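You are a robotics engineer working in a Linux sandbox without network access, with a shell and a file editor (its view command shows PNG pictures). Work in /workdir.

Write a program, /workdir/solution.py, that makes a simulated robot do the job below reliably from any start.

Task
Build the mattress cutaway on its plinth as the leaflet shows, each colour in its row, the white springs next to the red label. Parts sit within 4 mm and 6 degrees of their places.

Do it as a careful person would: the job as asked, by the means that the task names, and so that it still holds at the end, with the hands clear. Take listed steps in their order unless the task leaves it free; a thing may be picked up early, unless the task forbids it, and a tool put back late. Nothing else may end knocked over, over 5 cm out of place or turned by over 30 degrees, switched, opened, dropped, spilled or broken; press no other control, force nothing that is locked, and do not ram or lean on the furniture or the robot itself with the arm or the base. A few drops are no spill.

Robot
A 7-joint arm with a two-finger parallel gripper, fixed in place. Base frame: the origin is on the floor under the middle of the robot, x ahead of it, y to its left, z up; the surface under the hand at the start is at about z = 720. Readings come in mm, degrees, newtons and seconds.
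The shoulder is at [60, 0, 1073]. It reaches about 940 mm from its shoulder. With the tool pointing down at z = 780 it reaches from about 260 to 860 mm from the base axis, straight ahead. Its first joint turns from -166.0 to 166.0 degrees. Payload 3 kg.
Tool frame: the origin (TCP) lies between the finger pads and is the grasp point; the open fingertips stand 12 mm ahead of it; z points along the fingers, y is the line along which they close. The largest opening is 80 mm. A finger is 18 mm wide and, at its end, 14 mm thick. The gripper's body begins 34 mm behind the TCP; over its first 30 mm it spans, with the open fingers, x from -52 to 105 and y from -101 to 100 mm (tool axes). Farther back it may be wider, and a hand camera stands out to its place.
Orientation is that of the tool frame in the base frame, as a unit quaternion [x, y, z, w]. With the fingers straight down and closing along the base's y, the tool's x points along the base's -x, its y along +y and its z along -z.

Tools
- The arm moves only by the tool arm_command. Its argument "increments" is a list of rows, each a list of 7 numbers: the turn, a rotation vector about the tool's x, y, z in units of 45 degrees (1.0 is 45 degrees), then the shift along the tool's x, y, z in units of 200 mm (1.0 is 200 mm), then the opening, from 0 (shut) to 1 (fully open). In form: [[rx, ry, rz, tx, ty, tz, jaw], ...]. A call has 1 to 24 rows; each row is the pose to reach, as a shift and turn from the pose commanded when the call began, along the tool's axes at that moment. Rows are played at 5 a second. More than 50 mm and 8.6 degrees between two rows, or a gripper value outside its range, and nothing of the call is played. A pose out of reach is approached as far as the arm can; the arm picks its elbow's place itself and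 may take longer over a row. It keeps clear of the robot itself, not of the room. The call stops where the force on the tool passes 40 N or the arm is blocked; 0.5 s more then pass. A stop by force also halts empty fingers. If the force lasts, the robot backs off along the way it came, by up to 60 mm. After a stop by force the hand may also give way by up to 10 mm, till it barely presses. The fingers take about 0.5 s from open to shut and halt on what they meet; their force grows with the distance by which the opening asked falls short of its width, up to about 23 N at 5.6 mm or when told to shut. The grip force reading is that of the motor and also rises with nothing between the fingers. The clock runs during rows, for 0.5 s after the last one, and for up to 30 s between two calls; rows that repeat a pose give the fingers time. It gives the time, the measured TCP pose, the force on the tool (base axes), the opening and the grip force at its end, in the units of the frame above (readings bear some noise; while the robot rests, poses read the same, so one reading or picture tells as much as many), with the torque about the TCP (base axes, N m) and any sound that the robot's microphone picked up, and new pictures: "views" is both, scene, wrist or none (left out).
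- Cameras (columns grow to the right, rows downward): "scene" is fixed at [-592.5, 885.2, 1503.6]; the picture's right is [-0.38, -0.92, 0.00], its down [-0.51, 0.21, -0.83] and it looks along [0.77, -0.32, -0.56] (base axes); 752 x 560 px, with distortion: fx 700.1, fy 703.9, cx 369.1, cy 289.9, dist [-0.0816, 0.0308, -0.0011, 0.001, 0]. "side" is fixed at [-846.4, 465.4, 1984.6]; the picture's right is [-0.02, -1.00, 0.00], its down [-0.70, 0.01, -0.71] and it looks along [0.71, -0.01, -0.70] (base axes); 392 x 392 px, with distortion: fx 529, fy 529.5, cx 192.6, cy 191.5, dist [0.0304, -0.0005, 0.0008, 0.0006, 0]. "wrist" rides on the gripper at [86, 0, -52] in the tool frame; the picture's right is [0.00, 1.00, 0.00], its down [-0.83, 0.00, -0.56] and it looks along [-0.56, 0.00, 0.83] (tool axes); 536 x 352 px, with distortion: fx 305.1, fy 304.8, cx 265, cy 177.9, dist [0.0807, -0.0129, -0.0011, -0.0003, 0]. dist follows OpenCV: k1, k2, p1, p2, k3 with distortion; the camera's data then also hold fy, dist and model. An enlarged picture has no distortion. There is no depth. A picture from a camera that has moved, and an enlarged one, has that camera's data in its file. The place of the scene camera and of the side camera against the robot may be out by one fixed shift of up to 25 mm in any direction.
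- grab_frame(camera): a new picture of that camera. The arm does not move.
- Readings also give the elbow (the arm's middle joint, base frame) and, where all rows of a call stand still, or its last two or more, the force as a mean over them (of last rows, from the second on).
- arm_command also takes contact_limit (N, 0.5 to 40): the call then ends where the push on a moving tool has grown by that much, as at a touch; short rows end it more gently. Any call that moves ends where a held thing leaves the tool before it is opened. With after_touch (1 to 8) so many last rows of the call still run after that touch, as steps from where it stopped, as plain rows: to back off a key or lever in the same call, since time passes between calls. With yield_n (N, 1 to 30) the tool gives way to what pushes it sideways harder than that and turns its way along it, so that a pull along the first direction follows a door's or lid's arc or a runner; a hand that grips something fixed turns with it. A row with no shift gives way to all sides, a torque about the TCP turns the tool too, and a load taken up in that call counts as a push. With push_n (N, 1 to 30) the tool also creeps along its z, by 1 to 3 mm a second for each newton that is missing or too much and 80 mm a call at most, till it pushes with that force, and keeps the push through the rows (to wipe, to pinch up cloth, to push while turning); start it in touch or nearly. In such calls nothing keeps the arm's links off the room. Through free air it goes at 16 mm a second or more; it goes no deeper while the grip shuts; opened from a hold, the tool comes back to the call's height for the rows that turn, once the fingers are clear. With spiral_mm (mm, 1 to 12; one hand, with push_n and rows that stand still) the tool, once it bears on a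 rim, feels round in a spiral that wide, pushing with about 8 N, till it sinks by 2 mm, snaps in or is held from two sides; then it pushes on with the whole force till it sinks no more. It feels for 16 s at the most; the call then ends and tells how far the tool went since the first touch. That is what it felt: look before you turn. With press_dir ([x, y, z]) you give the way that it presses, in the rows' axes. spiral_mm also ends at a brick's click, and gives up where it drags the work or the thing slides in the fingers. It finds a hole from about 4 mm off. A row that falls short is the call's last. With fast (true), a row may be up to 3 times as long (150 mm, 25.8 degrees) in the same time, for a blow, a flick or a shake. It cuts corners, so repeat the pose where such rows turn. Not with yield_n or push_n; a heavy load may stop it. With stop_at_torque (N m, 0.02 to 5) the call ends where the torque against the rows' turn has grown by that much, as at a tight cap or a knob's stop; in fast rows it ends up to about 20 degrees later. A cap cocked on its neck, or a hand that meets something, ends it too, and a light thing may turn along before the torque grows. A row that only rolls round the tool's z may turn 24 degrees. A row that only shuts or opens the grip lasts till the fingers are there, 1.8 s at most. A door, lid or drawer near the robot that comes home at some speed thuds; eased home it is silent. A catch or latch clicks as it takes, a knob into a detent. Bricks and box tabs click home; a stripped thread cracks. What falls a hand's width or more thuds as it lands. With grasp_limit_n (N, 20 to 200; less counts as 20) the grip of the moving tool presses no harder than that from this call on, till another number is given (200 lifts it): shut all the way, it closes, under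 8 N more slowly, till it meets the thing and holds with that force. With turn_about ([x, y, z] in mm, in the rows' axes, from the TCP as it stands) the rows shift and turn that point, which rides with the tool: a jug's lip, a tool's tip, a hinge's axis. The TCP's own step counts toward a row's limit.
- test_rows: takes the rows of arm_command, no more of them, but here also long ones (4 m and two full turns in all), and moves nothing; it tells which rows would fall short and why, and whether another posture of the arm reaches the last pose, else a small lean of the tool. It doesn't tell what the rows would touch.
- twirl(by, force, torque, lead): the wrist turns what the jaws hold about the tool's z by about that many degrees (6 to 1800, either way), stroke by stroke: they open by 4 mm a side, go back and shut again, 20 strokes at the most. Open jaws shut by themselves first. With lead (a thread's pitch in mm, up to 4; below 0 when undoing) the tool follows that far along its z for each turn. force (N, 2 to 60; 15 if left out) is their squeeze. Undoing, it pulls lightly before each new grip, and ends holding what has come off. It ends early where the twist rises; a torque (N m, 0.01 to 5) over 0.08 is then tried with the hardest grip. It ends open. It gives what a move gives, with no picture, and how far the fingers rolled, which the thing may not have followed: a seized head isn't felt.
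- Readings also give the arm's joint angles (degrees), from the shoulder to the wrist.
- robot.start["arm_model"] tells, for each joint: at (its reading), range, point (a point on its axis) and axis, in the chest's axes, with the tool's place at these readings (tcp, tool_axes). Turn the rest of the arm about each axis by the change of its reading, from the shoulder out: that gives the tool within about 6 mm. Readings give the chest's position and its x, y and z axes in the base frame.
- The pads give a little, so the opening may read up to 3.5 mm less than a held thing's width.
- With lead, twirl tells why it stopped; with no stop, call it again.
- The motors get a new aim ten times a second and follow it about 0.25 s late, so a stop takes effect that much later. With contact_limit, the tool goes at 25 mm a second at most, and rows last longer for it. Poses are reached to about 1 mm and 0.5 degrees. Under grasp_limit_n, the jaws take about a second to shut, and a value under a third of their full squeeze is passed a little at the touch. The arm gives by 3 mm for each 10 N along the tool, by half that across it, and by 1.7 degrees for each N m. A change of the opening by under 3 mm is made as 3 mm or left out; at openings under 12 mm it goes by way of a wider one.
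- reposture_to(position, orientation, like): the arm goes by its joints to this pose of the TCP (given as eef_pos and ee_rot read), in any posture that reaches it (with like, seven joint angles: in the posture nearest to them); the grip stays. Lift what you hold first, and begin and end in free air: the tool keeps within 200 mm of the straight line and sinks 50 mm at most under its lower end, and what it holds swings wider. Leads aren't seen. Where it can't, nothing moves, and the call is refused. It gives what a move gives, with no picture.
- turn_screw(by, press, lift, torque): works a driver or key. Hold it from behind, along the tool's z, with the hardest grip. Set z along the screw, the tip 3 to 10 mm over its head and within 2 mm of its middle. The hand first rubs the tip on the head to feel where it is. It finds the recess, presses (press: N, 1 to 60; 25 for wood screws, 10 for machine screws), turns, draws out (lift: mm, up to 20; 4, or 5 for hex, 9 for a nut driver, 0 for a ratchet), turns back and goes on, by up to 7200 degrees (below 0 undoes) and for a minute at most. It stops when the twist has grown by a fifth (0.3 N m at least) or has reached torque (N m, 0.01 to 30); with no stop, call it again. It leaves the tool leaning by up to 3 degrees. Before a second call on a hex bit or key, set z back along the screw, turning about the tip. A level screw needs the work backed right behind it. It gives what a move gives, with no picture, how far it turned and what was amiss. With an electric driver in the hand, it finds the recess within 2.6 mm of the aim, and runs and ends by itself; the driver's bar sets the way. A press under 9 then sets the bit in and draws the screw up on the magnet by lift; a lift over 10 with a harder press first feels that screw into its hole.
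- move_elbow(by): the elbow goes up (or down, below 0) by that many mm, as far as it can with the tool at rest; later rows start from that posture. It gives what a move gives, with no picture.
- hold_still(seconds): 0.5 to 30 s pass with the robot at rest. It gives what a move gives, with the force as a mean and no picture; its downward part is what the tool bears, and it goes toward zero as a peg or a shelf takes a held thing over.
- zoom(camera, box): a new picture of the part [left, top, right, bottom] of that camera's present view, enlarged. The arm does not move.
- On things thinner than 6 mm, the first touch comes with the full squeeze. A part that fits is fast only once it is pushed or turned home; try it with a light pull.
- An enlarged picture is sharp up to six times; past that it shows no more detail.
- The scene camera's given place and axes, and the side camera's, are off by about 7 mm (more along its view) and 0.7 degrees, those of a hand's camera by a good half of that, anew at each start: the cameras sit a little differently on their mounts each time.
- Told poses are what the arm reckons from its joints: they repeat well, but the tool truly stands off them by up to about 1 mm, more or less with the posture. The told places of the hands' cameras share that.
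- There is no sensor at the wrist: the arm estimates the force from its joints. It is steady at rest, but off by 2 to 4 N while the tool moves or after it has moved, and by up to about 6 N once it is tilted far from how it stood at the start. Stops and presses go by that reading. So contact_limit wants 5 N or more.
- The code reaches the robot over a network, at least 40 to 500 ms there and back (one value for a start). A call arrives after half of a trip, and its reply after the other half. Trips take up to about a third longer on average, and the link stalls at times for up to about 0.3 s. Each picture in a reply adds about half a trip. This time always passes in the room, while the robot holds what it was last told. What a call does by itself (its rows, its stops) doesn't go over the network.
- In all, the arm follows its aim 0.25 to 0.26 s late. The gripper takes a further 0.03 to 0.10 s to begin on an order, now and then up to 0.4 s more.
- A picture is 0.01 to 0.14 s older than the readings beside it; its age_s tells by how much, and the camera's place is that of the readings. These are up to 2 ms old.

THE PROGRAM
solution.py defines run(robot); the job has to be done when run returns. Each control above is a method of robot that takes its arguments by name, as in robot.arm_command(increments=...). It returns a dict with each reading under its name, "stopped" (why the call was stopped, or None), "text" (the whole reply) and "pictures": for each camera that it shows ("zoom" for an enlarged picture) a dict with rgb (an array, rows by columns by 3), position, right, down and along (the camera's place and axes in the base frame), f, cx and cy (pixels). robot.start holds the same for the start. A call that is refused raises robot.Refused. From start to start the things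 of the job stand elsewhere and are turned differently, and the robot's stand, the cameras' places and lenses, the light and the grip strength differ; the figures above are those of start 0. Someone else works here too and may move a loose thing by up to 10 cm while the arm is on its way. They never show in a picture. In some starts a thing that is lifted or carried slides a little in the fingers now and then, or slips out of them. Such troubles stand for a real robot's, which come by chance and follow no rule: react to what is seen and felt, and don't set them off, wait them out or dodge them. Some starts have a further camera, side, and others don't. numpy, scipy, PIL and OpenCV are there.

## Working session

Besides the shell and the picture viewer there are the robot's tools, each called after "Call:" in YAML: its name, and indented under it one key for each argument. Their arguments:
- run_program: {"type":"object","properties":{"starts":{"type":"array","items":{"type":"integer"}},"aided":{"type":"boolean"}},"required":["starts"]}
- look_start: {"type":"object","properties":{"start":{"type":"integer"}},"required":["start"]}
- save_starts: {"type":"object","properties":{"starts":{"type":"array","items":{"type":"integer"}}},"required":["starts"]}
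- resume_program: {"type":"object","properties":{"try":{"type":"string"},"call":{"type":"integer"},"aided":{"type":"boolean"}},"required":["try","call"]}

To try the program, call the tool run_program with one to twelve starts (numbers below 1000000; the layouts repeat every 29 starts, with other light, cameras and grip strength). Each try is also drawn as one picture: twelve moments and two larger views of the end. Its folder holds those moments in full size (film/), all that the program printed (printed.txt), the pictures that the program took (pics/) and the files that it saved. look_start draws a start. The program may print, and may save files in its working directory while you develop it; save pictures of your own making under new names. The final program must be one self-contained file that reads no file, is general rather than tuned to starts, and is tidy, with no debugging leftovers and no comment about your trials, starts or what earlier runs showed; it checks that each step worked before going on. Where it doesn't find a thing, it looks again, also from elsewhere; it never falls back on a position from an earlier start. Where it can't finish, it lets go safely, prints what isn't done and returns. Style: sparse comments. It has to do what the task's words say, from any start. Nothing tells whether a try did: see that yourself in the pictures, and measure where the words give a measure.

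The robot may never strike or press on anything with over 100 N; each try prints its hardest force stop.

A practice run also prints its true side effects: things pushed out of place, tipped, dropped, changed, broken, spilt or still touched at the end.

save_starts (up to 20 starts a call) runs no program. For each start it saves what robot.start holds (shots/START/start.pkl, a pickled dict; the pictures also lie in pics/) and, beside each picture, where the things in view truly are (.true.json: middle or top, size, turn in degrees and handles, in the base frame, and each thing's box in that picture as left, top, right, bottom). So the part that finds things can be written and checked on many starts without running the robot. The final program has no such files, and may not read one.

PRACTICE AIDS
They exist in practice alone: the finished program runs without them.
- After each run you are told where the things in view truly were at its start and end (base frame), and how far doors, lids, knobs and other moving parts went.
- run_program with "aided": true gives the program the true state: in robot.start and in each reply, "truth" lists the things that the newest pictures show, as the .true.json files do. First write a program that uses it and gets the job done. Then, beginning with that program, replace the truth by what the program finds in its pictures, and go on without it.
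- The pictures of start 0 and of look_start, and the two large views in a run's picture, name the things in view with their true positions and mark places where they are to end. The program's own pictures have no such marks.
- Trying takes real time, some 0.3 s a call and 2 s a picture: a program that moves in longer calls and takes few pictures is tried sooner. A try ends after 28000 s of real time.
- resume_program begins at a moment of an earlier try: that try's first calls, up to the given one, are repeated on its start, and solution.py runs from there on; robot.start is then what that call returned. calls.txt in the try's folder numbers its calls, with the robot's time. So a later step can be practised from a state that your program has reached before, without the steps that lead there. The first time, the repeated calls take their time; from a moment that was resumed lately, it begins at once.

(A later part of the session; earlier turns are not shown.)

```bash
cd /workdir; cat src/e_plan.py
```

```text
# ---------------------------------------------------------------- planning

FAR = 20.0
SLIDE = 15.0
SIGHT = rad(31)


def lattice(xs, ys, zs):
    return np.stack(np.meshgrid(xs, ys, zs), -1).reshape(-1, 3).astype(float)


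BODY = np.vstack([
    lattice((-24, 0, 24), np.linspace(-102, 102, 15), [-34]),
    lattice((-30, 30), np.linspace(-102, 102, 11), [-68]),
    lattice((-34, 34), np.linspace(-102, 102, 9), [-104]),
    lattice((72, 89, 106), (-14, 0, 14), (-36, -54, -72)),
    lattice((-53, -36), (-20, 0, 20), (-42, -66, -90)),
    [unit(a) * r + UP * z for a in np.arange(20) * np.pi / 10 for r, z in ((85, -110), (85, -150), (60, -200), (60, -260))],
])
# The wrist's housing, in a frame whose x points to the shoulder, swung as far as the arm's free elbow may swing it.
WRIST = np.array([turn(UP * rad(swing)) @ [x + 55 * np.sin(a), y, z + 55 * np.cos(a)] for swing in range(-30, 31, 15)
                  for x, z in ((88, -207), (120, -255)) for y in (-44, 15, 75, 128) for a in rad([0, 30, 60, 90])])


def wrist_frame(tool):
    y = np.cross(tool.R[:, 2], SHOULDER - tool.p)
    return Pose(tool.p, np.c_[np.cross(y, tool.R[:, 2]) / norm(y), y / norm(y), tool.R[:, 2]])


def fingers(opening):
    profile = np.array([(0, 12), (7, 12), (14.5, 12), (0, 4), (14.5, 4), (14.5, -5), (20, -13), (26, -22)])
    return np.array([[x, s * (opening / 2 + y), z] for x in (-9, 0, 9) for s in (1, -1) for y, z in profile])


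def twins(thing):
    """The poses in which a thing looks the same."""
    spins = np.arange(0, 360, 10 if thing.kind in SPRINGS else 180)
    return [thing.pose * level(0, 0, 0, rad(a)) for a in spins]


def tipped(thing, toward, angle):
    """The pose of a resting thing once it is tipped over its foot's edge."""
    extent = thing.half[0] if thing.kind in SPRINGS else np.abs(toward @ thing.pose.R) @ thing.half
    pivot = thing.pose.p + toward * extent - UP * thing.half[2]
    return Pose(pivot, turn(np.cross(UP, toward) * angle)) * (thing.pose + -pivot)


def crosswise(hold):
    """Whether a thing lies so far across the fingers that it cannot be stood up from there."""
    return hold.R[2, 2] > -0.6


def crowding(room):
    return 30 / (1 + np.clip(room, 0, 12)) - 20 * np.minimum(room, 0)


class Grasp:
    """The tool's pose on a thing, and the thing's pose in the tool's frame once it is held."""

    def __init__(self, tool, hold, width, cost, finish=None):
        self.tool, self.hold, self.width, self.cost, self.finish = tool, hold, width, cost, finish
        self.opening, self.room = width, 0.0


class Planner:
    def __init__(self, scene):
        self.scene, self.shunned = scene, []

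    def gaps(self, poses, points, things):
        """For each pose, the least distance of these points of its frame from the things and the wall."""
        world = np.einsum("nij,mj->nmi", np.array([p.R for p in poses]), points) + np.array([p.p for p in poses])[:, None]
        gap = np.minimum(self.scene.from_wall(world) - 12, FAR)
        for thing in things:
            skin = thing.skin()
            near = ((world > skin.min(0) - 2 * FAR) & (world < skin.max(0) + 2 * FAR)).all(-1)
            gap[near] = np.minimum(gap[near], thing.distance(world[near]) - 8 * (thing.kind == "leaflet"))
        return np.minimum(gap, 2 * (world[..., 2] - TABLE)).min(1)

    def wrist_room(self, poses, things):
        """The wrist fills only part of the space that it may swing through, so an overlap counts for less."""
        gaps = self.gaps([wrist_frame(p) for p in poses], WRIST, things) - 5
        return np.maximum(gaps, gaps / 4)

    def body_room(self, poses, things):
        return np.minimum(self.gaps(poses, BODY, things) - 3, self.wrist_room(poses, things))

    def room(self, poses, opening, things):
        return np.minimum(self.gaps(poses, fingers(opening), things), self.body_room(poses, things))

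    def strain(self, tool):
        near = [norm(tool.p - p.p) / 15 + angle_between(tool.R, p.R) / rad(25) for p in self.shunned]
        return effort(tool) + sum(8 * max(1 - d, 0) for d in near)

    def route(self, start, goal, opening, held=None):
        """Corners of the lowest clear way up from start and across to a pose above goal."""
        things, options = self.scene.others(), []
        load = np.zeros((0, 3)) if held is None else np.vstack([held.skin()[::4], held.skin()[2::4] + UP * SLIDE])
        points = np.vstack([fingers(opening), BODY, load])
        inward = -self.scene.bench.R[:, 1]
        for rise in np.arange(0, 300, 15):
            z = goal.p[2] + rise
            a, b = kept_out(start.at_height(max(z, start.p[2]))), kept_out(goal.at_height(z))
            if norm((goal.p - start.p)[:2]) > 120 and min(a(points)[:, 2].min(), b(points)[:, 2].min()) < TABLE + 95:
                continue
            for bend, price in ((0, 0), (70, 45), (150, 75)):
                detour = [kept_out(p + inward * bend) for p in (a, b) if bend]
                first = [start + UP * 25] if norm((a.p - start.p)[:2]) > 5 and a.p[2] > start.p[2] + 25 else []
                options.append((rise + price, first + [a] + detour + [b]))
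        best = -np.inf, None
        for _, corners in sorted(options, key=lambda o: o[0]):
            poses = corners[:1] + [p for u, v in zip(corners, corners[1:]) for p in leg(u, v, 30)]
            if max(stretch(p) for p in poses) > 714:
                continue
            away = np.array([min(norm(p.p - end.p) for end in (start, goal)) for p in poses])
            gaps = np.minimum(self.gaps(poses, points, things), self.wrist_room(poses, things) + 3)
            spare = (gaps - np.minimum(3 + away / 4, 14)).min()
            if spare >= 0:
                return corners
            best = max(best, (spare, corners), key=lambda b: b[0])
        if best[0] < -8:
            raise Trouble("no clear way")
        return best[1]

    def vantage(self, point, distance, spin, things, slant=0.0):
        """A clear pose, spun about as given, from which the wrist camera looks at a point with this slant."""
        sight, options = np.array([-np.sin(SIGHT), 0, np.cos(SIGHT)]), []
        for change, tip, outward in lattice(np.arange(-150, 181, 30), (0, 15, 31), (0, 15, 30, -15)):
            R = hand_pose(point, spin + rad(change), rad(outward)).R @ turn([0, rad(tip), 0])
            price = 0.025 * abs(change) + 0.25 * abs(deg(np.arccos(min(-R[2] @ sight, 1)) - slant))
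            for more in (0, 30, 70, 130):
                pose = Pose(point - R @ (CAMERA + sight * (distance + more)), R)
                if 210 < stretch(pose) < 705:
                    options.append((self.strain(pose) + price + more / 12, pose))
        options = sorted((o for o in options if np.isfinite(o[0])), key=lambda o: o[0])
        for i in range(0, len(options), 20):
            poses = [pose for _, pose in options[i:i + 20]]
            clear = np.flatnonzero(self.room(poses, 80, things) > 12)
            if len(clear):
                return poses[clear[0]]
        raise Trouble("no place to look from")

    def holds(self, part):
        """Ways to close the fingers on a part, whatever stands round it."""
        depth, shifts, sides = 8.0, [0], [(0, 2 * part.half[1], 0)]
        if part.kind == "rail":
            depth, shifts = 10.0, [0, 25, -25, 50, -50]
        elif part.kind in STRIPS:
            depth, shifts = 2.0, [0, 20, -20, 40, -40, 65, -65]
        elif part.kind == "panel":
            depth, sides = -15.0, [(0, 6, 0), (np.pi / 2, 32, 8)]
        pitches = [0, 10, 20, 30, 40, 47] + [65, 78, 90] * (part.kind in SPRINGS and part.fallen)
        poses = twins(part)
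        if part.kind != "panel":
            poses += twins(part.moved(part.pose * Pose(R=turn([np.pi, 0, 0]))))
        for twin in poses:
            for (spin, width, cost), pitch, shift in product(sides, pitches + [-p for p in pitches[1:]], shifts):
                height = part.half[2] - depth if abs(pitch) < 50 else 10
                grip = level(0, 0, 0, spin) * Pose((shift, 0, height), turn([0, np.pi + rad(pitch), 0]))
                tool, hold, price = twin * grip, grip.inverse(), cost + 0.15 * abs(pitch) + 0.08 * abs(shift)
                if tool.R[2, 2] > -0.62 or abs(tool.R[2, 1]) > 0.4:
                    continue
                yield Grasp(tool, hold, width, price + 20 * abs(tool.R[2, 1]) + 8 * crosswise(hold))
                if part.kind == "rail" and twin.R[2, 2] > 0.99 and stretch(tool) > 690 and abs(pitch) <= 20:
                    toward = twin.R[:, 1] * np.sign(twin.R[:, 1] @ (SHOULDER - twin.p))
                    for roll in (10, 17, 24, 30, 36):
                        finish = tipped(part.moved(twin), toward, rad(roll)) * grip
                        span = (width + 24 * np.sin(rad(roll))) / np.cos(rad(roll))
                        yield Grasp(Pose(tool.p + toward * roll / 9, finish.R), hold, span, price + 4 + roll / 5, finish)

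    def grasps(self, part, things, least=-1.0):
        """The grasps that the arm reaches and that have room among the things, best first."""
        options = []
        for grasp in self.holds(part):
            grasp.cost += self.strain(grasp.tool)
            if np.isfinite(grasp.cost):
                options.append(grasp)
        for width in {g.width for g in options}:
            group = [g for g in options if g.width == width]
            tools = [g.tool for g in group]
            body = self.body_room(tools, things)
            for margin in (9, 6, 4, 2.5, 1.5):
                for g, room in zip(group, np.minimum(self.gaps(tools, fingers(width + 2 * margin), things), body).clip(None, margin)):
                    if margin == 9 or room > g.room:
                        g.opening, g.room = width + 2 * margin, room
        for g in options:
            if g.finish:
                g.room = min(g.room, self.room([g.finish], 2 * part.half[1], things)[0])
            g.cost += crowding(g.room)
        return sorted((g for g in options if g.room > least), key=lambda g: g.cost)

    def cheapest(self, part, things):
        return min((g.cost for g in self.grasps(part, things)), default=np.inf)

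    def setting(self, target, hold, opening, things):
        """The best tool pose for setting a held thing down, tipped where the fingers need the room, and its cost."""
        tips = [(unit(0), 0)]
        if target.kind in SPRINGS and not target.fallen:
            tips += [(target.pose.R @ unit(rad(a)), tilt) for a in range(0, 360, 45) for tilt in (4, 8, 12)]
        elif target.kind in STRIPS:
            tips += [(target.pose.R[:, 1] * s, tilt) for s in (1, -1) for tilt in (14, 16, 18, 20, 23)]
        options, inverse = [], hold.inverse()
        for toward, tilt in tips:
            lead = toward * tilt * 0.06 * (target.kind in SPRINGS)
            for twin in twins(target.moved(tipped(target, toward, rad(tilt)) + lead)):
                tool = twin * inverse
                cost = self.strain(tool) + tilt * (0.3 if target.kind in SPRINGS else 1.0)
                if np.isfinite(cost):
                    options.append((cost, tool))
        if not options:
            return None, np.inf
        costs, tools = zip(*options)
        body = target.solids[0]
        room = self.room(tools, opening, things)
        if len(tips) > 1:
            room = np.minimum(room, self.gaps(tools, hold(body.points[body.points[:, 2] >= target.half[2]][::2]), things) + 1.5)
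        costs = np.where(room > 0, costs + crowding(room), np.inf)
        return tools[costs.argmin()], costs.min()

    def free_places(self, part, things, rest):
        """Poses for a part resting this way on clear bench within easy reach, best first."""
        scene = self.scene
        spots = scene.spots(TABLE + np.abs(rest[2]) @ part.half, 14)
        radius = norm((spots - SHOULDER)[:, :2], axis=1)
        spots = spots[(radius > 320) & (radius < 760) & (scene.from_edge(spots) > 35)]
        prices = norm((spots - part.pose.p)[:, :2], axis=1) / 150 + sum(8 * (t.distance(spots) < 220) for t in things if t.fallen)
        options, ample = [], 70 if rest is UPRIGHT else 160
        for yaw in rad([0] if part.kind in SPRINGS and rest is UPRIGHT else np.arange(0, 180, 30)):
            R = turn(UP * yaw) @ rest
            rim = (spots[:, None] + part.solids[0].points[::4] @ R.T) * [1, 1, 0] + UP * (TABLE + 8)
            gap = np.min([t.distance(rim).min(1) for t in things] + [scene.from_wall(rim).min(1), scene.from_edge(rim).min(1) + 30], 0)
            options += [(c, Pose(p, R)) for c, p, g in zip(prices + 300 / np.clip(gap, 1, ample), spots, gap) if g > 8]
        return [part.moved(pose) for _, pose in sorted(options, key=lambda o: o[0])]
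```

```bash
cd /workdir; cat src/f_job.py
```

```text
# ---------------------------------------------------------------- the job

# Each part's place in the plinth's frame, in the leaflet's order.
PLACES = (
    [("rail", level(x, 0, FLOOR + 42.5, np.pi / 2)) for x in (-96, 96)]
    + [(c, level(x, y, FLOOR + 42.5)) for c, y in zip(SPRINGS, (PITCH, 0, -PITCH)) for x in (-PITCH, PITCH, 0)]
    + [(c, level(0, y, DECK + 11)) for c, y in zip(STRIPS, (PITCH, 0, -PITCH))]
    + [("panel", level(0, PITCH / 2, DECK + 29.5))]
)
FIRST_STRIP, PANEL = 11, 14
SQUEEZE = {"rail": 24, "panel": 32, **{c: 12 for c in SPRINGS + STRIPS}}


class Job:
    def __init__(self, robot):
        self.arm, self.scene = Arm(robot), Scene()
        self.plan = Planner(self.scene)
        self.span = bench_span(View(robot.start["pictures"]["scene"], Optics()))
        self.placed, self.tries = {}, [0] * len(PLACES)
        self.origin, self.grip_width, self.carries = None, 0.0, 0
        self.surveyed, self.inspected, self.jolted = False, True, False
        self.mishap, self.sweeps, self.searches = None, 0, 0

    def place(self, index):
        kind, pose = PLACES[index]
        return Thing(kind, self.scene.plinth.pose.at_height(0) * pose)

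    def stack(self, count=len(PLACES)):
        return [self.place(i) for i in range(count)]

    def loose(self):
        return [p for p in self.scene.parts if p not in self.placed.values()]

    def todo(self):
        return [i for i in range(len(PLACES)) if i not in self.placed]

    # ------------------------------------------------------------ looking

    def go(self, goal, jaw=None):
        arm, held = self.arm, self.scene.held
        arm.move(*self.plan.route(arm.aim, goal, arm.width, held), goal, jaw=jaw, stride=32.0 if held else 45.0)

    def unwind(self):
        """Straightens the arm's posture, high over the bench's front, once its elbow has wandered to the side."""
        arm = self.arm
        if arm.wound_up():
            rest = hand_pose(SHOULDER + 460 * unit(azimuth(arm.aim.p)), np.clip(stance(arm.aim)[0], rad(-45), rad(135)))
            with suppress(Trouble):
                self.go(rest)
            if arm.aim.p[2] > DECK + 45:
                arm.reposture(rest)

    def look(self, point, distance, spin=None, slant=0.0):
        spin, held = stance(self.arm.aim)[0] if spin is None else spin, self.scene.held
        self.go(self.plan.vantage(point, distance, spin, self.scene.others(), slant), None if held else 80)
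        return self.arm.view(held)

    def look_round(self, point, distance):
        return [self.look(point, distance, rad(spin), SIGHT) for spin in (165, 45, -75)]

    def sweep(self):
        """Pictures of the whole bench from above, each time from the other side."""
        arm, held, (low, high), views = self.arm, self.scene.held, self.span, []
        side, self.sweeps = (-1) ** self.sweeps, self.sweeps + 1
        stations = np.linspace(low + 0.1, high - 0.1, int((high - low) / rad(21)) + 2)
        if abs(azimuth(arm.aim.p) - high) < abs(azimuth(arm.aim.p) - low):
            stations = stations[::-1]
        arm.move(kept_out(arm.aim.at_height(max(arm.aim.p[2], 1020))))
        for az in stations:
            arm.move(hand_pose(SHOULDER + 560 * unit(az) + 100 * UP, side * rad(90), 0, -side * rad(34)), jaw=None if held else 80)
            views.append(arm.view(held))
        return views

    def survey(self):
        """Finds the bench, the leaflet, the plinth and the parts, and calibrates the wrist camera on the plinth."""
        scene, before, views = self.scene, self.scene.plinth, []
        for _ in range(2):
            views += self.sweep()
            if not before and self.sweeps % 2:
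                self.arm.optics.balance(views, within_reach(*self.span))
            pose = (before or scene.find_bench(views)) and scene.find_leaflet(views) and scene.find_plinth(views)
            if pose:
                break
        else:
            self.span = rad([-120, 120])
            raise Trouble("the bench, the leaflet or the plinth is not to be seen")
        standing = {i: before.pose.inverse() * p.pose for i, p in self.placed.items()}

        def furnish():
            self.placed = {i: Thing(PLACES[i][0], scene.plinth.pose * at) for i, at in standing.items()}
            scene.parts = list(self.placed.values())
            scene.find_parts(views)

        scene.plinth = Thing("plinth", pose)
        furnish()
        close = [self.look(pose.p, distance, rad(spin), slant) for spin, far in ((170, 300), (80, 220), (-10, 300), (-90, 220))
                 for distance, slant in ((far, 0.0), (520 - far, SIGHT))]
        agreement = calibrate(scene.plinth, close + [v for v in views if v.shows(pose.p[None])[0]], scene.others(scene.plinth))
        labelled = scene.face_label(close)
        scene.find_leaflet(views)
        furnish()
        if not labelled or agreement < 0.2:
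            raise Trouble("the plinth and its red label are not plain to see")
        self.surveyed = True

    def check_fixtures(self, views):
        scene = self.scene
        if scene.shifted(scene.plinth, views, 5) or scene.shifted(scene.leaflet, views, 20):
            self.surveyed = False
            raise Trouble("the plinth or the leaflet has moved")

    def search(self, views):
        """Brings the scene up to date after something has fallen or gone."""
        scene = self.scene
        self.check_fixtures(views)
        for index, part in list(self.placed.items()):
            if scene.in_sight(part, views) > 0.6 and fit(part, views, scene.others(part), (3, 2))[1] < 0.35:
                del self.placed[index]
        scene.follow(self.loose(), views)
        scene.find_fallen(views)
        for part, index in product(self.astray(), self.todo()):
            due = index not in self.placed and part.kind == PLACES[index][0] == PLACES[self.todo()[0]][0]
            if due and np.all(np.abs(self.place(index).pose.local(part.pose.p)) < ((25, 25, 4) if part.kind in STRIPS else 4)):
                self.placed[index], self.inspected = part, False

    def offset(self, index):
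        """How far a placed part is from its place: its shift in the place's frame, and its turn."""
        pose = self.place(index).pose.inverse() * self.placed[index].pose
        return pose.p, 0.0 if PLACES[index][0] in SPRINGS else wrap(pose.yaw, np.pi)

    def sits(self, index, allowed):
        shift, twist = self.offset(index)
        return norm(shift) < allowed and abs(twist) < rad(allowed * 0.7)

    def covered(self, index):
        if index < FIRST_STRIP:
            return max(self.placed) >= FIRST_STRIP
        return PANEL in self.placed and PLACES[index][0] in ("teal", "cream")

    def track_plinth(self, views):
        plinth, before = self.scene.plinth, self.scene.plinth.pose
        pose, share, _ = fit(plinth, views, self.scene.others(plinth), (6, 3, 2))
        if share > SURE and norm(plinth.moved(pose).skin() - plinth.skin(), axis=1).max() > 1.2:
            plinth.pose = pose
            for part in self.placed.values():
                part.pose = pose * before.inverse() * part.pose

    def inspect(self):
        """Measures the uppermost parts on the plinth. One that is off its place is nudged there or counts as loose again."""
        scene, plinth = self.scene, self.scene.plinth
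        centre = plinth.pose.at_height(max([FLOOR] + [p.pose.p[2] + p.half[2] for p in self.placed.values()])).p
        views = [self.look(centre, 250)]
        self.check_fixtures(views)
        parts = {i: p for i, p in self.placed.items() if scene.in_sight(p, views) > 0.5 and not self.covered(i)}
        fine = {i: 4.0 if i < FIRST_STRIP else 2.2 if self.tries[i] < 3 else 3.4 for i in parts}
        plain = all([scene.refit(p, views) > SURE and self.sits(i, fine[i]) for i, p in parts.items()])
        if not plain or self.jolted or len(self.placed) >= FIRST_STRIP:
            views += self.look_round((centre + plinth.pose.p) / 2, 310)
            self.check_fixtures(views)
            self.track_plinth(views)
            self.jolted = False
            for index, part in parts.items():
                if scene.refit(part, views) <= SURE:
                    scene.parts.remove(self.placed.pop(index))
                    self.mishap = centre
                elif not self.sits(index, fine[index]):
                    if part.kind in STRIPS and self.nudge(index):
                        return
                    if index == PANEL or not self.sits(index, 5.0 if index < FIRST_STRIP else 3.8):
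                        del self.placed[index]
            beneath = [self.place(i) for i in self.placed if i >= FIRST_STRIP and self.covered(i)]
            if self.tries[PANEL] < 3 and any(scene.juts(strip, views) for strip in beneath):
                del self.placed[PANEL]
        self.inspected = True

    # ------------------------------------------------------------ handling

    def pick(self, part):
        arm, scene, centre = self.arm, self.scene, part.pose.p
        self.unwind()
        grasps = self.plan.grasps(part, scene.others(part))
        views = [self.look(centre, 150 + part.half[0] + 20 * (part.half[2] > 20), stance(grasps[0].tool)[0] if grasps else None)]
        self.check_fixtures(views)
        if part not in scene.follow(self.loose(), views):
            if part in scene.parts:
                scene.parts.remove(part)
            self.mishap = centre if scene.lacks(part.kind) else None
            raise Trouble(f"the {part.kind} part is no longer where it was")
        self.mishap = centre
        grasps = self.plan.grasps(part, scene.others(part), -6)
        if not grasps:
            raise Trouble(f"there is no room to grasp the {part.kind} part")
        grasp = grasps[0]
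        self.plan.shunned.append(grasp.tool)
        rise = part.skin()[:, 2].max() + 10 - grasp.tool(fingers(grasp.opening))[:, 2].min()
        self.go(grasp.tool + UP * rise, grasp.opening)
        arm.settle(grasp.tool)
        if arm.feel(-UP * rise) and arm.pose.p[2] > grasp.tool.p[2] + 3:
            raise Trouble("the fingers met something on the way down")
        width, hold = grasp.width, grasp.hold
        if grasp.finish:
            width, steps = 2 * part.half[1], np.linspace(0, 1, 13)[1:]
            arm.play([arm.aim + (grasp.finish.p - grasp.tool.p) * t + UP * 3 * np.sin(np.pi * t) for t in steps],
                     grasp.width + 6 + (width - grasp.width - 6) * steps)
        else:
            hold = hold + (grasp.tool.p - arm.pose.p) @ arm.pose.R * [1, 0, 1]
        arm.set_jaw(max(width - SQUEEZE[part.kind], 0))
        if not arm.grips(width):
            arm.set_jaw(grasp.opening)
            raise Trouble(f"the fingers did not close on the {part.kind} part")
        self.plan.shunned.pop()
        self.inspected = part not in self.astray()
        scene.parts.remove(part)
        scene.held, self.origin = part.moved(hold), part.moved(grasp.tool * grasp.hold)
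        self.grip_width, self.carries, self.mishap = width, 0, None

    def release_opening(self):
        return min(self.grip_width + (7 if self.scene.held.kind in SPRINGS else 12), 80)

    def setting(self, target, things=()):
        return self.plan.setting(target, self.scene.held.pose, self.release_opening(), self.scene.others() + list(things))

    def put(self, target):
        arm, held = self.arm, self.scene.held
        tool, cost = self.setting(target)
        if not np.isfinite(cost):
            raise Trouble(f"there is no room to set the {held.kind} part down")
        self.go(tool + UP * (95 if held.half[2] > 20 else 35))
        self.check_fixtures([arm.view(held)])
        if not arm.grips(self.grip_width):
            raise Trouble(f"the {held.kind} part has slipped out")
        self.seat(tool, target)
        arm.set_jaw(self.release_opening())
        self.scene.parts.append(target)
        self.scene.held = None

    def lower(self, tool, careful):
        """Lowers the held part toward a tool pose, the last stretch slowly; gives how far above it the hand stopped."""
        arm, held = self.arm, self.scene.held
        for height, stride in ((careful, 5.0), (-0.5, 1.6)):
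            arm.settle(tool, held.pose(-UP * held.half[2]))
            drop = arm.pose.p[2] - tool.p[2] - height
            if drop > 1 and arm.feel(-UP * drop, stride):
                break
        return arm.pose.p[2] - tool.p[2]

    def seat(self, tool, target):
        """Stands the held part. An early stop in the tray is a rim under its foot, unless it comes on all sides alike."""
        arm, base, gaps = self.arm, target.pose.p[2] - target.half[2], {}
        in_tray = abs(base - FLOOR) < 1
        for shift in ((0, 0), (2, 0), (-2, 0), (0, 1.7), (0, -1.7)):
            gaps[shift] = self.lower(tool + target.pose.R[:, :2] @ shift, 16 if in_tray else 9)
            if gaps[shift] < (3 if in_tray else 12 if base > FLOOR else 30):
                return
            self.jolted, self.inspected = True, False
            arm.move(arm.aim + UP * 14, stride=10)
            if not in_tray or gaps[shift] > 25:
                break
        else:
            best = min(gaps, key=lambda s: gaps[s] + 0.75 * norm(s))
            if gaps[best] < 12 and (target.kind in SPRINGS or max(gaps.values()) > gaps[best] + 3):
                if self.lower(tool + target.pose.R[:, :2] @ best, 16) < gaps[best] + 2:
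                    return
        self.carries += 2
        arm.move(arm.aim.at_height(max(arm.aim.p[2], tool.p[2] + 60)), stride=15)
        raise Trouble(f"the {target.kind} part does not go down")

    def back_off(self):
        self.arm.move(self.arm.aim + UP * 40, stride=12)

    def set_aside(self):
        """Stands the held part on clear bench, from where it can be taken afresh. A spring held crosswise is laid down."""
        held, stack, plan = self.scene.held, self.stack(), self.plan
        things, rest = self.scene.others() + stack, ON_SIDE if crosswise(held.pose) else UPRIGHT
        spots = plan.free_places(held.moved(self.arm.pose * held.pose), things, rest)[max(self.carries - 3, 0) * 20:]
        if rest is ON_SIDE:
            spots = sorted(spots[:2500:83], key=lambda spot: plan.cheapest(spot, things))
        self.put(next((spot for spot in spots[:400] if self.setting(spot, stack)[1] < 15), self.origin))
        self.back_off()

    def nudge(self, index):
        """Pushes a strip to its place with the sides of the fingers; tells whether there was room to."""
        arm, part, target = self.arm, self.placed[index], self.place(index)
        shift, twist = self.offset(index)
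        errors = abs(shift[0]), abs(shift[1]) + 47 * abs(twist)
        self.tries[index] += 1
        for axis in [a for a in np.argsort(errors)[::-1] if errors[a] > 1.3 and self.tries[index] < 7]:
            side, opening = np.sign(shift[axis]) * target.pose.R[:, axis], (8, 80)[axis]
            beyond = (part.skin() @ side).max() - target.pose.p @ side - target.half[axis]
            ends = [Pose(target.pose.p + side * (target.half[axis] + 8.5) + UP * 12, np.c_[x, np.cross(x, UP), -UP]) for x in (side, -side)]
            for end in sorted(ends, key=effort):
                start = end + side * (beyond + 5)
                if np.isfinite(effort(start)) and self.plan.room([start], opening, self.scene.others())[0] > 2:
                    self.go(start + UP * 25, opening)
                    arm.settle(start)
                    if not arm.feel(-UP * 25):
                        arm.settle(start)
                        arm.feel(end.p - start.p, 2.0)
                        arm.move(arm.aim + side * 4, stride=4)
                        part.pose = part.pose + -side * abs(shift[axis])
                    self.back_off()
                    return True
        return False

    # ------------------------------------------------------------ the order of work

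    def hemmed_in(self, index):
        """The flat parts that the hand can take now but could not get at once this place is filled."""
        scene = self.scene
        fixed = [scene.plinth, scene.leaflet] + self.stack(index + 1)
        later = [p for p in self.loose() if p.kind in [kind for kind, _ in PLACES[max(index + 1, FIRST_STRIP):]]]
        return [p for p in later if not any(g.room > 3 for g in self.plan.grasps(p, fixed)) and self.plan.grasps(p, scene.others(p))]

    def blocker(self, part):
        """A loose part that can be taken and stands in the way of the least obstructed grasp on this one."""
        scene, plan, loose = self.scene, self.plan, [p for p in self.loose() if p is not part]
        grasps = plan.grasps(part, scene.others(part, *loose))[:80]
        in_way = [[p for p in loose if plan.room([g.tool], g.width + 5, [p])[0] < 0] for g in grasps]
        for _, parts in sorted(zip(grasps, in_way), key=lambda pair: pair[0].cost + 10 * len(pair[1]))[:4]:
            for other in parts:
                if plan.grasps(other, scene.others(other)):
                    return other
        return None

    def astray(self):
        plinth = self.scene.plinth
        return [p for p in self.loose() if (np.abs(plinth.pose.local(p.pose.p)[:2]) < plinth.half[:2]).all()]

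    def next_part(self, index):
        """The part to pick next: one that is in the way, or else the easiest of the kind that is due."""
        due = [p for p in self.loose() if p.kind == PLACES[index][0]]
        parts = sorted(self.astray(), key=lambda p: p.pose.p[2])[-1:] or self.hemmed_in(index) or due
        costs = {p: self.plan.cheapest(p, self.scene.others(p)) for p in parts}
        best = min(costs, key=costs.get, default=None)
        return best and np.isinf(costs[best]) and self.blocker(best) or best

    def deliver(self, index):
        """Takes the held part to its place, or sets it aside if it is not due or not held well for that."""
        held, target = self.scene.held, self.place(index)
        self.carries += 1
        steep = held.kind in SPRINGS and held.pose.R[2, 2] > -np.cos(rad(25))
        ready = held.kind == target.kind and self.inspected and not self.astray()
        if not ready or steep or self.carries > 3 or self.setting(target)[1] > 45:
            return self.set_aside()
        self.put(target)
        self.placed[index], self.inspected = target, False
        self.tries[index] += 1
        self.back_off()

    def step(self):
        complete = not any(self.scene.lacks(kind) for kind in STOCK)
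        if complete:
            self.searches = 0
        if not self.surveyed:
            self.survey()
        elif self.scene.held:
            self.deliver(self.todo()[0])
        elif self.mishap is not None:
            point, self.mishap = self.mishap, None
            self.search(self.look_round(point, 300))
        elif not self.inspected:
            self.inspect()
        elif (complete or self.searches >= 2) and (part := self.next_part(self.todo()[0])):
            self.pick(part)
        else:
            self.searches += 1
            self.search(self.sweep())

    def recover(self):
        """Gets the hand clear after a step went wrong, and notes where a lost part has to be looked for."""
        arm = self.arm
        if self.scene.held and not arm.grips(self.grip_width):
            self.scene.held, self.mishap = None, arm.pose.at_height(TABLE + 40).p
        arm.play(leg(arm.aim, kept_out(arm.aim + UP * 40), 15))
        self.unwind()

    def build(self):
        most, idle = 0, 0
        while self.todo() or not self.inspected:
            most, idle = (len(self.placed), 0) if len(self.placed) > most else (most, idle + 1)
            if idle > 24:
                return
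            try:
                self.step()
            except (Trouble, ValueError, cv2.error) as trouble:
                print(f"Trying again: {trouble}.")
                with suppress(Trouble):
                    self.recover()

    def let_go(self):
        try:
            self.set_aside()
        except Trouble:
            self.arm.feel(UP * (TABLE - self.arm.aim.p[2]))
            self.arm.set_jaw(self.release_opening())

    def finish(self):
        """Sets down what the hand still holds, lifts the hand clear and says what is left undone."""
        arm = self.arm
        with suppress(Trouble):
            if self.scene.held:
                self.let_go()
            arm.move(kept_out(arm.aim.at_height(max(arm.aim.p[2], 1000))))
        left = [PLACES[i][0] for i in self.todo()] + ["the last check"] * (not self.inspected)
        print("Not done: " + ", ".join(left) + "." if left else "The cutaway is built.")


def run(robot):
    job = Job(robot)
    try:
        job.build()
    finally:
        job.finish()
```

```bash
cd /workdir; cat src/b_vision.py src/c_scene.py
```

```text
# ---------------------------------------------------------------- vision

def step(x):
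    return np.clip(0.5 + x / 2, 0, 1)


def sample(image, uv):
    flat = np.ascontiguousarray(uv, np.float32).reshape(-1, 1, 2)
    parts = [cv2.remap(image, flat[i:i + 30000], None, cv2.INTER_LINEAR, borderMode=cv2.BORDER_REPLICATE)
             for i in range(0, len(flat), 30000)]
    return np.concatenate(parts).reshape(uv.shape[:-1] + image.shape[2:])


def to_lab(rgb):
    return cv2.cvtColor((rgb / np.maximum(rgb.max(2, keepdims=True), 255)).astype(np.float32), cv2.COLOR_RGB2Lab)


def neutral(L, a, b):
    return step((7 - np.abs(a)) / 2) * step((7 - b) / 2.5) * step((b + 5.5 + 0.05 * L) / 2.5)


def blue(L, a, b):
    return step((-b - 13.5 - 0.14 * L) / 3) * step((a + 12) / 3)


# Each colour as a lit top face shows it in a balanced picture, and a test of Lab values for it that gives 0 to 1.
COLOURS = {
    "bench": ((100, 118, 140), lambda L, a, b: step((-b - 3 - 0.08 * L) / 2) * step((6 - np.abs(a + 1)) / 2) * (1 - blue(L, a, b))),
    "green": ((119, 173, 131), lambda L, a, b: step((-a - 7 - 0.17 * L) / 3) * step((b - 2) / 3) * step((35 - b) / 4)),
    "blue": ((115, 152, 202), blue),
    "white": ((210, 212, 216), lambda L, a, b: neutral(L, a, b) * step((L - 49) / 17)),
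    "grey": ((111, 111, 116), lambda L, a, b: neutral(L, a, b) * step((78 - L) / 10)),
    "paper": ((195, 196, 192), lambda L, a, b: step((8 - np.abs(a)) / 2) * step((14 - np.abs(b - 4)) / 3) * step((L - 56) / 10)),
    "yellow": ((213, 202, 97), lambda L, a, b: step((b - 2 * np.maximum(a, 0) - 13 - 0.2 * L) / 4)),
    "teal": ((106, 182, 185), lambda L, a, b: step((-a - 4 - 0.1 * L) / 3) * step((-b - 0.5) / 3)),
    "pink": ((215, 176, 190), lambda L, a, b: step((a - 7) / 2.5) * step((11 - b) / 4)),
    "cream": ((213, 208, 180), lambda L, a, b: step((11.5 - np.abs(b - 17)) / 3) * step((7.5 - np.abs(a + 2.5)) / 2) * step((L - 40) / 20)),
    "wood": ((151, 123, 87), lambda L, a, b: step((a - 1.5) / 2) * step((b - 6) / 4)),
    "red": ((152, 69, 66), lambda L, a, b: step((a - 19) / 5) * step((b - 5) / 4)),
    "dark": ((85, 91, 111), lambda L, a, b: step((58 - L) / 15)),
}


class Optics:
    """What is learned about a camera: its shift, turn and scale on the mount, and its colour balance."""

    def __init__(self):
        self.mount, self.gain = np.zeros(7), np.ones(3)

    def balance(self, views, points):
        """Takes the blue bench top, which most of these points lie on, as the reference colour."""
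        rgb = np.vstack([sample(cv2.blur(v.picture["rgb"], (5, 5)), v.project(points[v.shows(points)])) for v in views]) + 1.0
        blueness = np.log(rgb[:, 2] / rgb[:, 0])
        bench = np.median(rgb[np.abs(blueness - np.percentile(blueness, 88) + 0.04) < 0.08], 0)
        tint = np.log(rgb / bench)
        self.gain = COLOURS["bench"][0] / np.median(rgb[(np.ptp(tint, axis=1) < 0.12) & (np.abs(tint[:, 1]) < 0.45)], 0)


class View:
    def __init__(self, picture, optics, hand=()):
        self.picture, self.optics, self.masks = picture, optics, {}
        axes = np.array([picture["right"], picture["down"], picture["along"]]).T
        self.told = Pose(picture["position"], Rotation.from_matrix(axes).as_matrix())
        self.size = np.array(picture["rgb"].shape[1::-1])
        clear = np.ones(self.size[::-1], np.uint8)
        for thing in hand:
            cv2.fillConvexPoly(clear, cv2.convexHull(self.project(thing.skin()).astype(np.int32)), 0)
        self.clear = cv2.erode(clear, np.ones((9, 9)), borderValue=0)

    @cached_property
    def raw(self):
        return cv2.GaussianBlur(self.picture["rgb"].astype(np.float32), (0, 0), 0.8)

    @cached_property
    def lab(self):
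        return to_lab(np.minimum(self.raw * self.optics.gain, 255 * self.optics.gain.min()))

    def camera(self, mount=None):
        mount = self.optics.mount if mount is None else mount
        return self.told * Pose(mount[:3], turn(mount[3:6]))

    def project(self, points, mount=None):
        mount = self.optics.mount if mount is None else mount
        q, c = self.camera(mount).local(points) * [1, 1, 1 - mount[6]], self.picture
        depth = np.maximum(q[..., 2], 1e-3)
        x, y = np.clip(q[..., 0] / depth, -1.5, 1.5), np.clip(q[..., 1] / depth, -1.5, 1.5)
        k1, k2, p1, p2, k3 = c.get("dist", np.zeros(5))
        r = x * x + y * y
        g = 1 + r * (k1 + r * (k2 + r * k3))
        x, y = x * g + 2 * p1 * x * y + p2 * (r + 2 * x * x), y * g + 2 * p2 * x * y + p1 * (r + 2 * y * y)
        return np.stack([c["f"] * x + c["cx"], c.get("fy", c["f"]) * y + c["cy"]], -1)

    def unblocked(self, uv):
        """Which of these pixels lie in the picture and clear of the hand."""
        u, v = np.moveaxis(np.clip(uv + 0.5, 0, self.size - 1).astype(int), -1, 0)
        return self.clear[v, u] > 0

    def shows(self, points, things=(), pad=1.5):
        seen, eye = self.unblocked(self.project(points)), self.camera().p
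        for thing in things:
            for solid in thing.solids:
                seen &= ~solid.hides(thing.pose.local(points), thing.pose.local(eye), pad)
        return seen

    def glance(self, colour, points):
        """A colour's strength at these points, and which of them the picture takes in."""
        uv = self.project(points)
        return sample(self.mask(colour), uv), self.unblocked(uv)

    def mask(self, colour):
        """How much each pixel looks like a colour; overexposed channels are filled in as that colour would have them."""
        if colour not in self.masks:
            paint, test = COLOURS[colour]
            burnt, ratio = self.raw > 246, self.raw * self.optics.gain / paint
            light = np.where(burnt.all(2), ratio.max(2), np.where(burnt, 0, ratio).max(2))
            restored = to_lab(np.maximum(ratio, burnt * light[..., None]) * paint)
            filled = test(*cv2.split(restored)) * burnt.any(2) * step((1.25 - light) / 0.15)
            self.masks[colour] = np.maximum(test(*cv2.split(self.lab)), filled).astype(np.float32)
        return self.masks[colour]


class Edges:
    """Where a view shows the outline of a thing, searched within reach (mm) of where its pose puts it."""

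    def __init__(self, view, thing, others, reach):
        self.view, self.expected = view, 0
        eye, found = view.camera().p, []
        for solid in thing.solids:
            if solid.colour is None:
                continue
            points, along, out = solid.outline(thing.pose.local(eye))
            seen = view.shows(thing.pose(points), others)
            for other in thing.solids:
                if other is not solid and other.colour:
                    seen &= ~other.hides(points + out, thing.pose.local(eye), -0.5)
            if seen.any():
                self.expected += seen.sum()
                found.append(self.search(thing.pose, points[seen], along[seen], out[seen], solid.colour, reach))
        empty = [np.zeros((0, 3)), np.zeros((0, 2)), np.zeros((0, 2)), np.zeros(0)]
        self.points, self.normals, self.pixels, self.scale = [np.concatenate(x) for x in zip(empty, *found)]

    def search(self, pose, points, along, out, colour, reach):
        view = self.view
        uv = view.project(pose(points))
        tangent = view.project(pose(points + along)) - uv
        tangent /= norm(tangent, axis=1)[:, None] + 1e-9
        normal = tangent[:, ::-1] * [1, -1]
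        scale = ((view.project(pose(points + out)) - uv) * normal).sum(1)
        normal, scale = normal * np.sign(scale)[:, None], np.abs(scale) + 1e-6
        span = np.maximum(reach * scale, 2.0)
        t = np.arange(-np.ceil(span.max()) - 4, np.ceil(span.max()) + 4.1, 0.5)
        line = uv[:, None] + t[:, None] * normal[:, None]
        lab = sum(sample(view.lab, line + k * tangent[:, None]) for k in (-1.5, 0, 1.5)) / 3 * [0.7, 1, 1]
        mask = sample(view.mask(colour), line)
        slope = norm(lab[:, 8:-4] - lab[:, 4:-8], axis=2)
        inside, outside = np.maximum(mask[:, :-12], mask[:, 2:-10]), mask[:, 12:]
        t = t[6:-6]
        merit = np.sqrt(slope) * inside * (1 - 0.7 * outside) * (1 - 0.4 * (t / span[:, None]) ** 2)
        merit[np.abs(t) > span[:, None]] = 0
        rows, best = np.arange(len(uv)), merit.argmax(1)
        good = merit[rows, best] > 0.5
        for _ in range(3):
            best = np.clip(best, 1, len(t) - 2)
            best += np.argmax([slope[rows, best + k] for k in (-1, 0, 1)], 0) - 1
        best = np.clip(best, 1, len(t) - 2)
        left, mid, right = (slope[rows, best + k] for k in (-1, 0, 1))
        good &= (mid >= left) & (mid >= right) & (mid > 2.5)
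        offset = t[best] + 0.25 * (right - left) / np.maximum(2 * mid - left - right, 1e-6)
        return points[good], normal[good], (uv + offset[:, None] * normal)[good], scale[good]

    def errors(self, pose, mount=None):
        """Distances (mm) from the outline at this pose out to the edges that were found."""
        return ((self.pixels - self.view.project(pose(self.points), mount)) * self.normals).sum(1) / self.scale


FLAT = np.eye(6)[[0, 1, 5]] * [1, 1, 1, 0.01, 0.01, 0.01]
FREE = np.eye(6) * [1, 1, 1, 0.01, 0.01, 0.01]


def fit(thing, views, others, reaches=(8, 4, 2), freedom=FLAT):
    """Fits a thing's outline. Gives its pose, the share of the outline that agrees, and how many points do."""
    pose = thing.pose
    for reach in reaches:
        edges = [Edges(v, thing.moved(pose), others, reach) for v in views]
        if sum(len(e.points) for e in edges) < 8:
            return pose, 0.0, 0

        def errors(x):
            return np.concatenate([e.errors(pose.nudged(x @ freedom)) for e in edges] + [x * 0.1])

        x = least_squares(errors, np.zeros(len(freedom)), loss="cauchy", f_scale=0.2 + reach / 5, max_nfev=15).x
        pose = pose.nudged(x @ freedom)
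    agree = sum((np.abs(e.errors(pose)) < 1.2 + 0.7 / e.scale).sum() for e in edges)
    return pose, agree / sum(e.expected for e in edges), agree


def calibrate(plinth, views, others):
    """Fits the camera's mount together with the plinth, seen from several sides; gives the worst view's agreement."""
    optics, spread = views[0].optics, np.array([5, 5, 8, 0.01, 0.01, 0.01, 0.008])
    for reach in (14, 8, 5, 3, 2):
        edges = [Edges(v, plinth, others, reach) for v in views]
        soft = 0.2 + reach / 6

        def errors(x):
            pose, mount = plinth.pose.nudged(x[:3] @ FLAT), x[3:] * spread
            e = np.concatenate([e.errors(pose, mount) * np.minimum(e.scale, 1) for e in edges])
            return np.r_[np.sign(e) * soft * np.sqrt(np.log1p((e / soft) ** 2)), x[3:]]

        x = least_squares(errors, np.r_[0, 0, 0, optics.mount / spread], max_nfev=20).x
        plinth.pose, optics.mount = plinth.pose.nudged(x[:3] @ FLAT), x[3:] * spread
    return min((np.abs(e.errors(plinth.pose) * e.scale) < 1.5).sum() / e.expected for e in edges if e.expected > 30)


# ---------------------------------------------------------------- the scene

SURE = 0.5
UPRIGHT, ON_SIDE, ON_FACE = np.eye(3), turn([0, np.pi / 2, 0]), turn([np.pi / 2, 0, 0])


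def strength(views, colour, points):
    """Mean strength of a colour at these points over the views that show them, and the number of those."""
    glances = [v.glance(colour, points) for v in views]
    count = sum(seen.astype(int) for _, seen in glances)
    return sum(value * seen for value, seen in glances) / np.maximum(count, 1), count


def grid(centre, half, spacing):
    xs, ys = (np.arange(-h, h + 1, spacing) for h in half)
    return np.stack(np.meshgrid(xs, ys, [0.0]), -1)[:, :, 0] + centre


def within_reach(low, high):
    """Points at table height between two azimuths."""
    points = grid(UP * TABLE + SHOULDER * [1, 1, 0], (900, 900), 12).reshape(-1, 3)
    away = points - SHOULDER
    radius, az = norm(away[:, :2], axis=1), np.arctan2(away[:, 1], away[:, 0])
    return points[(radius > 350) & (radius < 850) & (az > low) & (az < high)]


def bench_span(view):
    """The azimuths between which a fixed camera shows the bench."""
    points = within_reach(rad(-120), rad(120))
    points = points[view.shows(points)]
    view.optics.balance([view], points)
    blue = cv2.morphologyEx((view.mask("bench") > 0.5).astype(np.uint8), cv2.MORPH_OPEN, np.ones((7, 7)))
    points = points[sample(blue, view.project(points)) > 0]
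    if len(points) < 100:
        return rad([-100, 100])
    az = np.array([azimuth(p) for p in points])
    return np.percentile(az[np.abs(az - np.median(az)) < rad(80)], [1, 99])


def contour(kind, rest):
    """Points round a resting thing: places, outward normals, and the heights of their lower and upper edges."""
    if kind == "leaflet":
        foot = [[x, 0, 0] for x in np.linspace(-195, 195, 12)]
        sides = [[s * 210, 0, 0] + SLOPE[:, 1] * k for s in (1, -1) for k in np.linspace(20, 200, 6)]
        points = np.array(foot + sides)
        return points, np.repeat([[0, -1, 0], [1, 0, 0], [-1, 0, 0]], [12, 6, 6], 0), 0.0, 0.0
    x, y, z = np.abs(rest) @ SHAPES[kind][0].half
    if kind in SPRINGS and rest[2, 2] > 0.9:
        normals = np.array([unit(a) for a in np.arange(16) * np.pi / 8])
        return normals * (x - 1), normals, -z, z
    along, across = np.linspace(-0.85, 0.85, 7), np.linspace(-0.6, 0.6, 4)
    points = [[k * x, s * y, 0] for s in (1, -1) for k in along] + [[s * x, k * y, 0] for s in (1, -1) for k in across]
    normals = np.repeat([[0, 1, 0], [0, -1, 0], [1, 0, 0], [-1, 0, 0]], [7, 7, 4, 4], 0)
    z = z / 2 if kind in SPRINGS else z
    return np.array(points), normals, z if kind == "panel" else -z, z


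def scan(kind, views, spots, rest, yaws, colours, band=6.0):
    """Rates each spot and yaw by colour inside the outline and none outside; gives distinct poses, best first."""
    if not len(spots):
        return []
    points, normals, low, high = contour(kind, rest)
    scores = np.zeros((len(yaws), len(spots)))
    for i, yaw in enumerate(yaws):
        R = turn(UP * yaw)
        rim, out = spots[:, None] + points @ R.T, normals @ R.T
        total, count = 0.0, 0.0
        for view in views:
            facing = ((view.camera().p - rim) * out).sum(-1) > 0
            edge = rim + np.where(facing, low, high)[..., None] * UP
            inner, outer = ([view.glance(c, edge + s * band * out) for c in colours] for s in (-1, 1))
            seen = inner[0][1] & outer[0][1]
            contrast = np.max([v for v, _ in inner], 0) - 0.8 * np.max([v for v, _ in outer], 0)
            total, count = total + (contrast * seen).sum(1), count + seen.sum(1)
        scores[i] = total / np.maximum(count + 2, 0.8 * len(points))
    best, poses = scores.max(0), []
    while len(poses) < 8 and best.max() > 0.3:
        k = best.argmax()
        poses.append((best[k], Pose(spots[k], turn(UP * yaws[scores[:, k].argmax()]) @ rest)))
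        best[norm(spots - spots[k], axis=1) < 30] = 0
    return poses


class Scene:
    def __init__(self):
        self.bench, self.bench_half = None, None
        self.plinth, self.leaflet, self.parts = None, None, []
        self.held = None

    def others(self, *without):
        return [t for t in [self.plinth, self.leaflet] + self.parts if t is not None and t not in without]

    def from_wall(self, points):
        return self.bench_half[1] - self.bench.local(points)[..., 1]

    def from_edge(self, points):
        return (self.bench_half - np.abs(self.bench.local(points)[..., :2])).min(-1)

    def spots(self, z, spacing, beyond=10):
        points = self.bench(grid(0, self.bench_half + beyond, spacing).reshape(-1, 3))
        points[:, 2] = z
        return points[self.from_wall(points) > -20]

    def find_bench(self, views):
        points = grid(np.array([0, 0, TABLE]), (1250, 1250), 6)
        blue = (strength(views, "bench", points)[0] > 0.6).astype(np.uint8)
        count, labels, stats, _ = cv2.connectedComponentsWithStats(cv2.morphologyEx(blue, cv2.MORPH_OPEN, np.ones((4, 4))))
        if count < 2:
            return False
        areas = stats[:, cv2.CC_STAT_AREA] * (np.arange(count) > 0)
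        chosen = labels == areas.argmax()
        for label in np.flatnonzero(areas > 120):
            if np.ptp(points[labels == label], axis=0)[:2].min() > 70:
                chosen |= labels == label
        corners = cv2.boxPoints(cv2.minAreaRect(points[chosen][:, :2].astype(np.float32))).astype(float)
        centre, (short, long) = corners.mean(0), sorted(np.diff(corners[:3], axis=0), key=norm)
        self.bench = level(*centre, TABLE, heading(short * np.sign(short @ centre)) - np.pi / 2)
        self.bench_half = np.array([norm(long), norm(short)]) / 2 + 3
        return True

    def find_leaflet(self, views):
        spots = self.spots(TABLE + 1, 12, 0)
        behind = spots + self.bench.R @ SLOPE[:, 1] * 12
        spots = spots[(strength(views, "paper", behind)[0] > 0.4) & (self.from_wall(spots) > 100)]
        yaws = self.bench.yaw + rad(np.arange(-45, 46, 5))
        for _, pose in scan("leaflet", views, spots, UPRIGHT, yaws, ["paper"], 11)[:3]:
            pose, share, _ = fit(Thing("leaflet", pose), views, [], (14, 7, 4))
            if share > 0.25:
                self.leaflet = Thing("leaflet", pose)
                return True
        return False

    def find_plinth(self, views):
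        """The plinth's pose, if the views show it; once it has been seen, parts may hide its tray."""
        spots, before = self.spots(TABLE + 8, 8, -50), self.plinth
        near = norm(spots - before.pose.p, axis=1) < 130 if before else False
        spots = spots[near | (strength(views, "grey", spots + 14 * UP)[0] > 0.5)]
        for _, pose in scan("plinth", views, spots, UPRIGHT, rad(np.arange(0, 180, 4)), ["wood", "grey"])[:3]:
            pose, share, count = fit(Thing("plinth", pose), views, [self.leaflet], (10, 5, 3))
            if share > (0.3 if before else 0.45) and count > 60:
                return pose * level(0, 0, 0, np.pi) if before and pose.R[:, 0] @ before.pose.R[:, 0] < 0 else pose
        return None

    def face_label(self, views):
        """Turns the plinth's frame so that the red label lies on its -y side; tells if the label was plain to see."""
        red = []
        for side in (-1, 1):
            ledge = self.plinth.pose([[x, side * y, 8] for x in np.linspace(-90, 90, 19) for y in (90, 93.5)])
            red.append(max(v.glance("red", ledge)[0] @ v.shows(ledge + UP, [self.plinth], 0) for v in views))
        if red[1] > red[0]:
            self.plinth.pose = self.plinth.pose * level(0, 0, 0, np.pi)
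        return max(red) > 6 + 2 * min(red)

    def lacks(self, kind):
        return STOCK[kind] - sum(p.kind == kind for p in self.parts + [self.held] if p)

    def in_sight(self, thing, views):
        """The largest share of a thing's outline that one of the views should show."""
        solid = next(s for s in thing.solids if s.colour)
        outlines = [(v, thing.pose(solid.outline(thing.pose.local(v.camera().p))[0])) for v in views]
        return max(v.shows(points, self.others(thing)).sum() / max(len(points), 1) for v, points in outlines)

    def refit(self, thing, views):
        """Corrects a thing's pose if the views show it about there; gives the share of its outline that agrees."""
        pose, share, count = fit(thing, views, self.others(thing))
        if share < 0.8 and thing.kind in STRIPS:
            wider = fit(thing, views, self.others(thing), (22, 14, 8, 4, 2))
            pose, share, count = wider if wider[1] > share + 0.1 else (pose, share, count)
        if share > SURE and count > 20:
            thing.pose = pose
        return share if count > 20 else min(share, SURE)

    def juts(self, strip, views):
        """Whether a strip's colour shows beside the outline that it should keep to."""
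        rim = strip.solids[0].points[strip.solids[0].points[:, 2] >= strip.half[2]]
        points = strip.pose(rim + np.sign(rim) * (np.abs(rim) > 0.98 * strip.half) * [6, 5.3, 0])
        for view in views:
            behind = points + (points - view.camera().p) * 0.3
            seen = view.shows(points, [p for p in self.parts if p.kind != strip.kind], 0) & view.shows(behind, [strip], 3)
            if (view.glance(strip.colour, points)[0][seen] > 0.6).sum() > 7:
                return True
        return False

    def shifted(self, thing, views, allowed):
        """Whether the views show that the plinth or the leaflet no longer stands where it did."""
        if self.in_sight(thing, views) < 0.3:
            return False
        pose, share, _ = fit(thing, views, self.others(thing), (12, 6, 3))
        return share < 0.15 or share > SURE and norm(thing.moved(pose).skin() - thing.skin(), axis=1).max() > allowed

    def candidates(self, kind, views, rest=UPRIGHT, base=TABLE, beyond=10):
        """Unknown things of a kind that the views show resting this way on a surface at height base."""
        probe = Thing(kind, Pose())
        spots = self.spots(base + np.abs(rest[2]) @ probe.half, 5 if kind in SPRINGS else 7, beyond)
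        around = [28 * unit(a) for a in rad([0, 90, 180, 270])] if kind == "panel" else [UP]
        spots = spots[np.mean([strength(views, probe.colour, spots + a)[0] for a in around], 0) > 0.45]
        gaps = np.min([thing.distance(spots) for thing in self.others()], 0)
        spots = spots[(gaps > 5) & ((base == TABLE) | (gaps < probe.half.max() + 10))]
        spots = spots[self.leaflet.solids[0].distance(self.leaflet.pose.local(spots) * [1, 1, 0]) > 0]
        yaws = [0.0] if kind in SPRINGS and rest is UPRIGHT else rad(np.arange(0, 180, 6))
        found = []
        for score, pose in scan(kind, views, spots, rest, yaws, [probe.colour])[:STOCK[kind] + 2]:
            pose, share, count = fit(probe.moved(pose), views, self.others(), (9, 5, 3))
            if count > 15:
                found.append((score + share, probe.moved(pose)))
        return found

    def fits_in(self, thing):
        return all(t.distance(thing.skin()).min() > (-13 if t is self.plinth else -6) for t in self.others())

    def find_parts(self, views, unseen=()):
        """Adds the parts that the views show and the scene lacks, or that have come from an unseen place nearby."""
        kinds = [k for k in STOCK if self.lacks(k) or any(p.kind == k for p in unseen)]
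        for merit, thing in sorted((c for k in kinds for c in self.candidates(k, views)), key=lambda c: -c[0]):
            if merit < 0.95 or not self.fits_in(thing):
                continue
            gone = [p for p in unseen if p.kind == thing.kind and p in self.parts and norm(p.pose.p - thing.pose.p) < 125]
            if gone and merit > 1.4 and not self.lacks(thing.kind):
                self.parts.remove(min(gone, key=lambda p: norm(p.pose.p - thing.pose.p)))
            if self.lacks(thing.kind):
                self.parts.append(thing)

    def follow(self, parts, views):
        """Corrects those of the parts that are in sight and finds again those that have moved; gives the sure ones."""
        unseen = [p for p in parts if self.in_sight(p, views) < 0.6]
        shares = {p: self.refit(p, views) for p in parts if p not in unseen}
        self.parts = [p for p in self.parts if shares.get(p, 1) > 0.3]
        self.find_parts(views, unseen)
        return [p for p in shares if shares[p] > SURE]

    def find_fallen(self, views):
        """Adds lacking parts that lie on their side, aslant or on top of other things."""
        for kind in [k for k in STOCK if self.lacks(k)]:
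            rests = [UPRIGHT] + [ON_SIDE] * (kind in SPRINGS or kind == "rail") + [ON_FACE] * (kind == "rail")
            found = []
            for rest in rests:
                for base in (TABLE, FLOOR + 5, DECK, DECK + 22):
                    for _, thing in sorted(self.candidates(kind, views, rest, base, 130), key=lambda c: -c[0])[:2]:
                        level_share = fit(thing, views, self.others(), (2,))[1]
                        pose, share, _ = fit(thing, views, self.others(), (14, 9, 5, 3, 2), FREE)
                        doubt = 0.2 * (self.from_edge(pose.p) < 0)
                        found += [(level_share + 0.08 * (base == TABLE) - doubt, thing), (share - doubt, thing.moved(pose))]
            for share, thing in sorted(found, key=lambda c: -c[0]):
                if share > SURE and self.lacks(kind) and self.fits_in(thing):
                    self.parts.append(thing)
```

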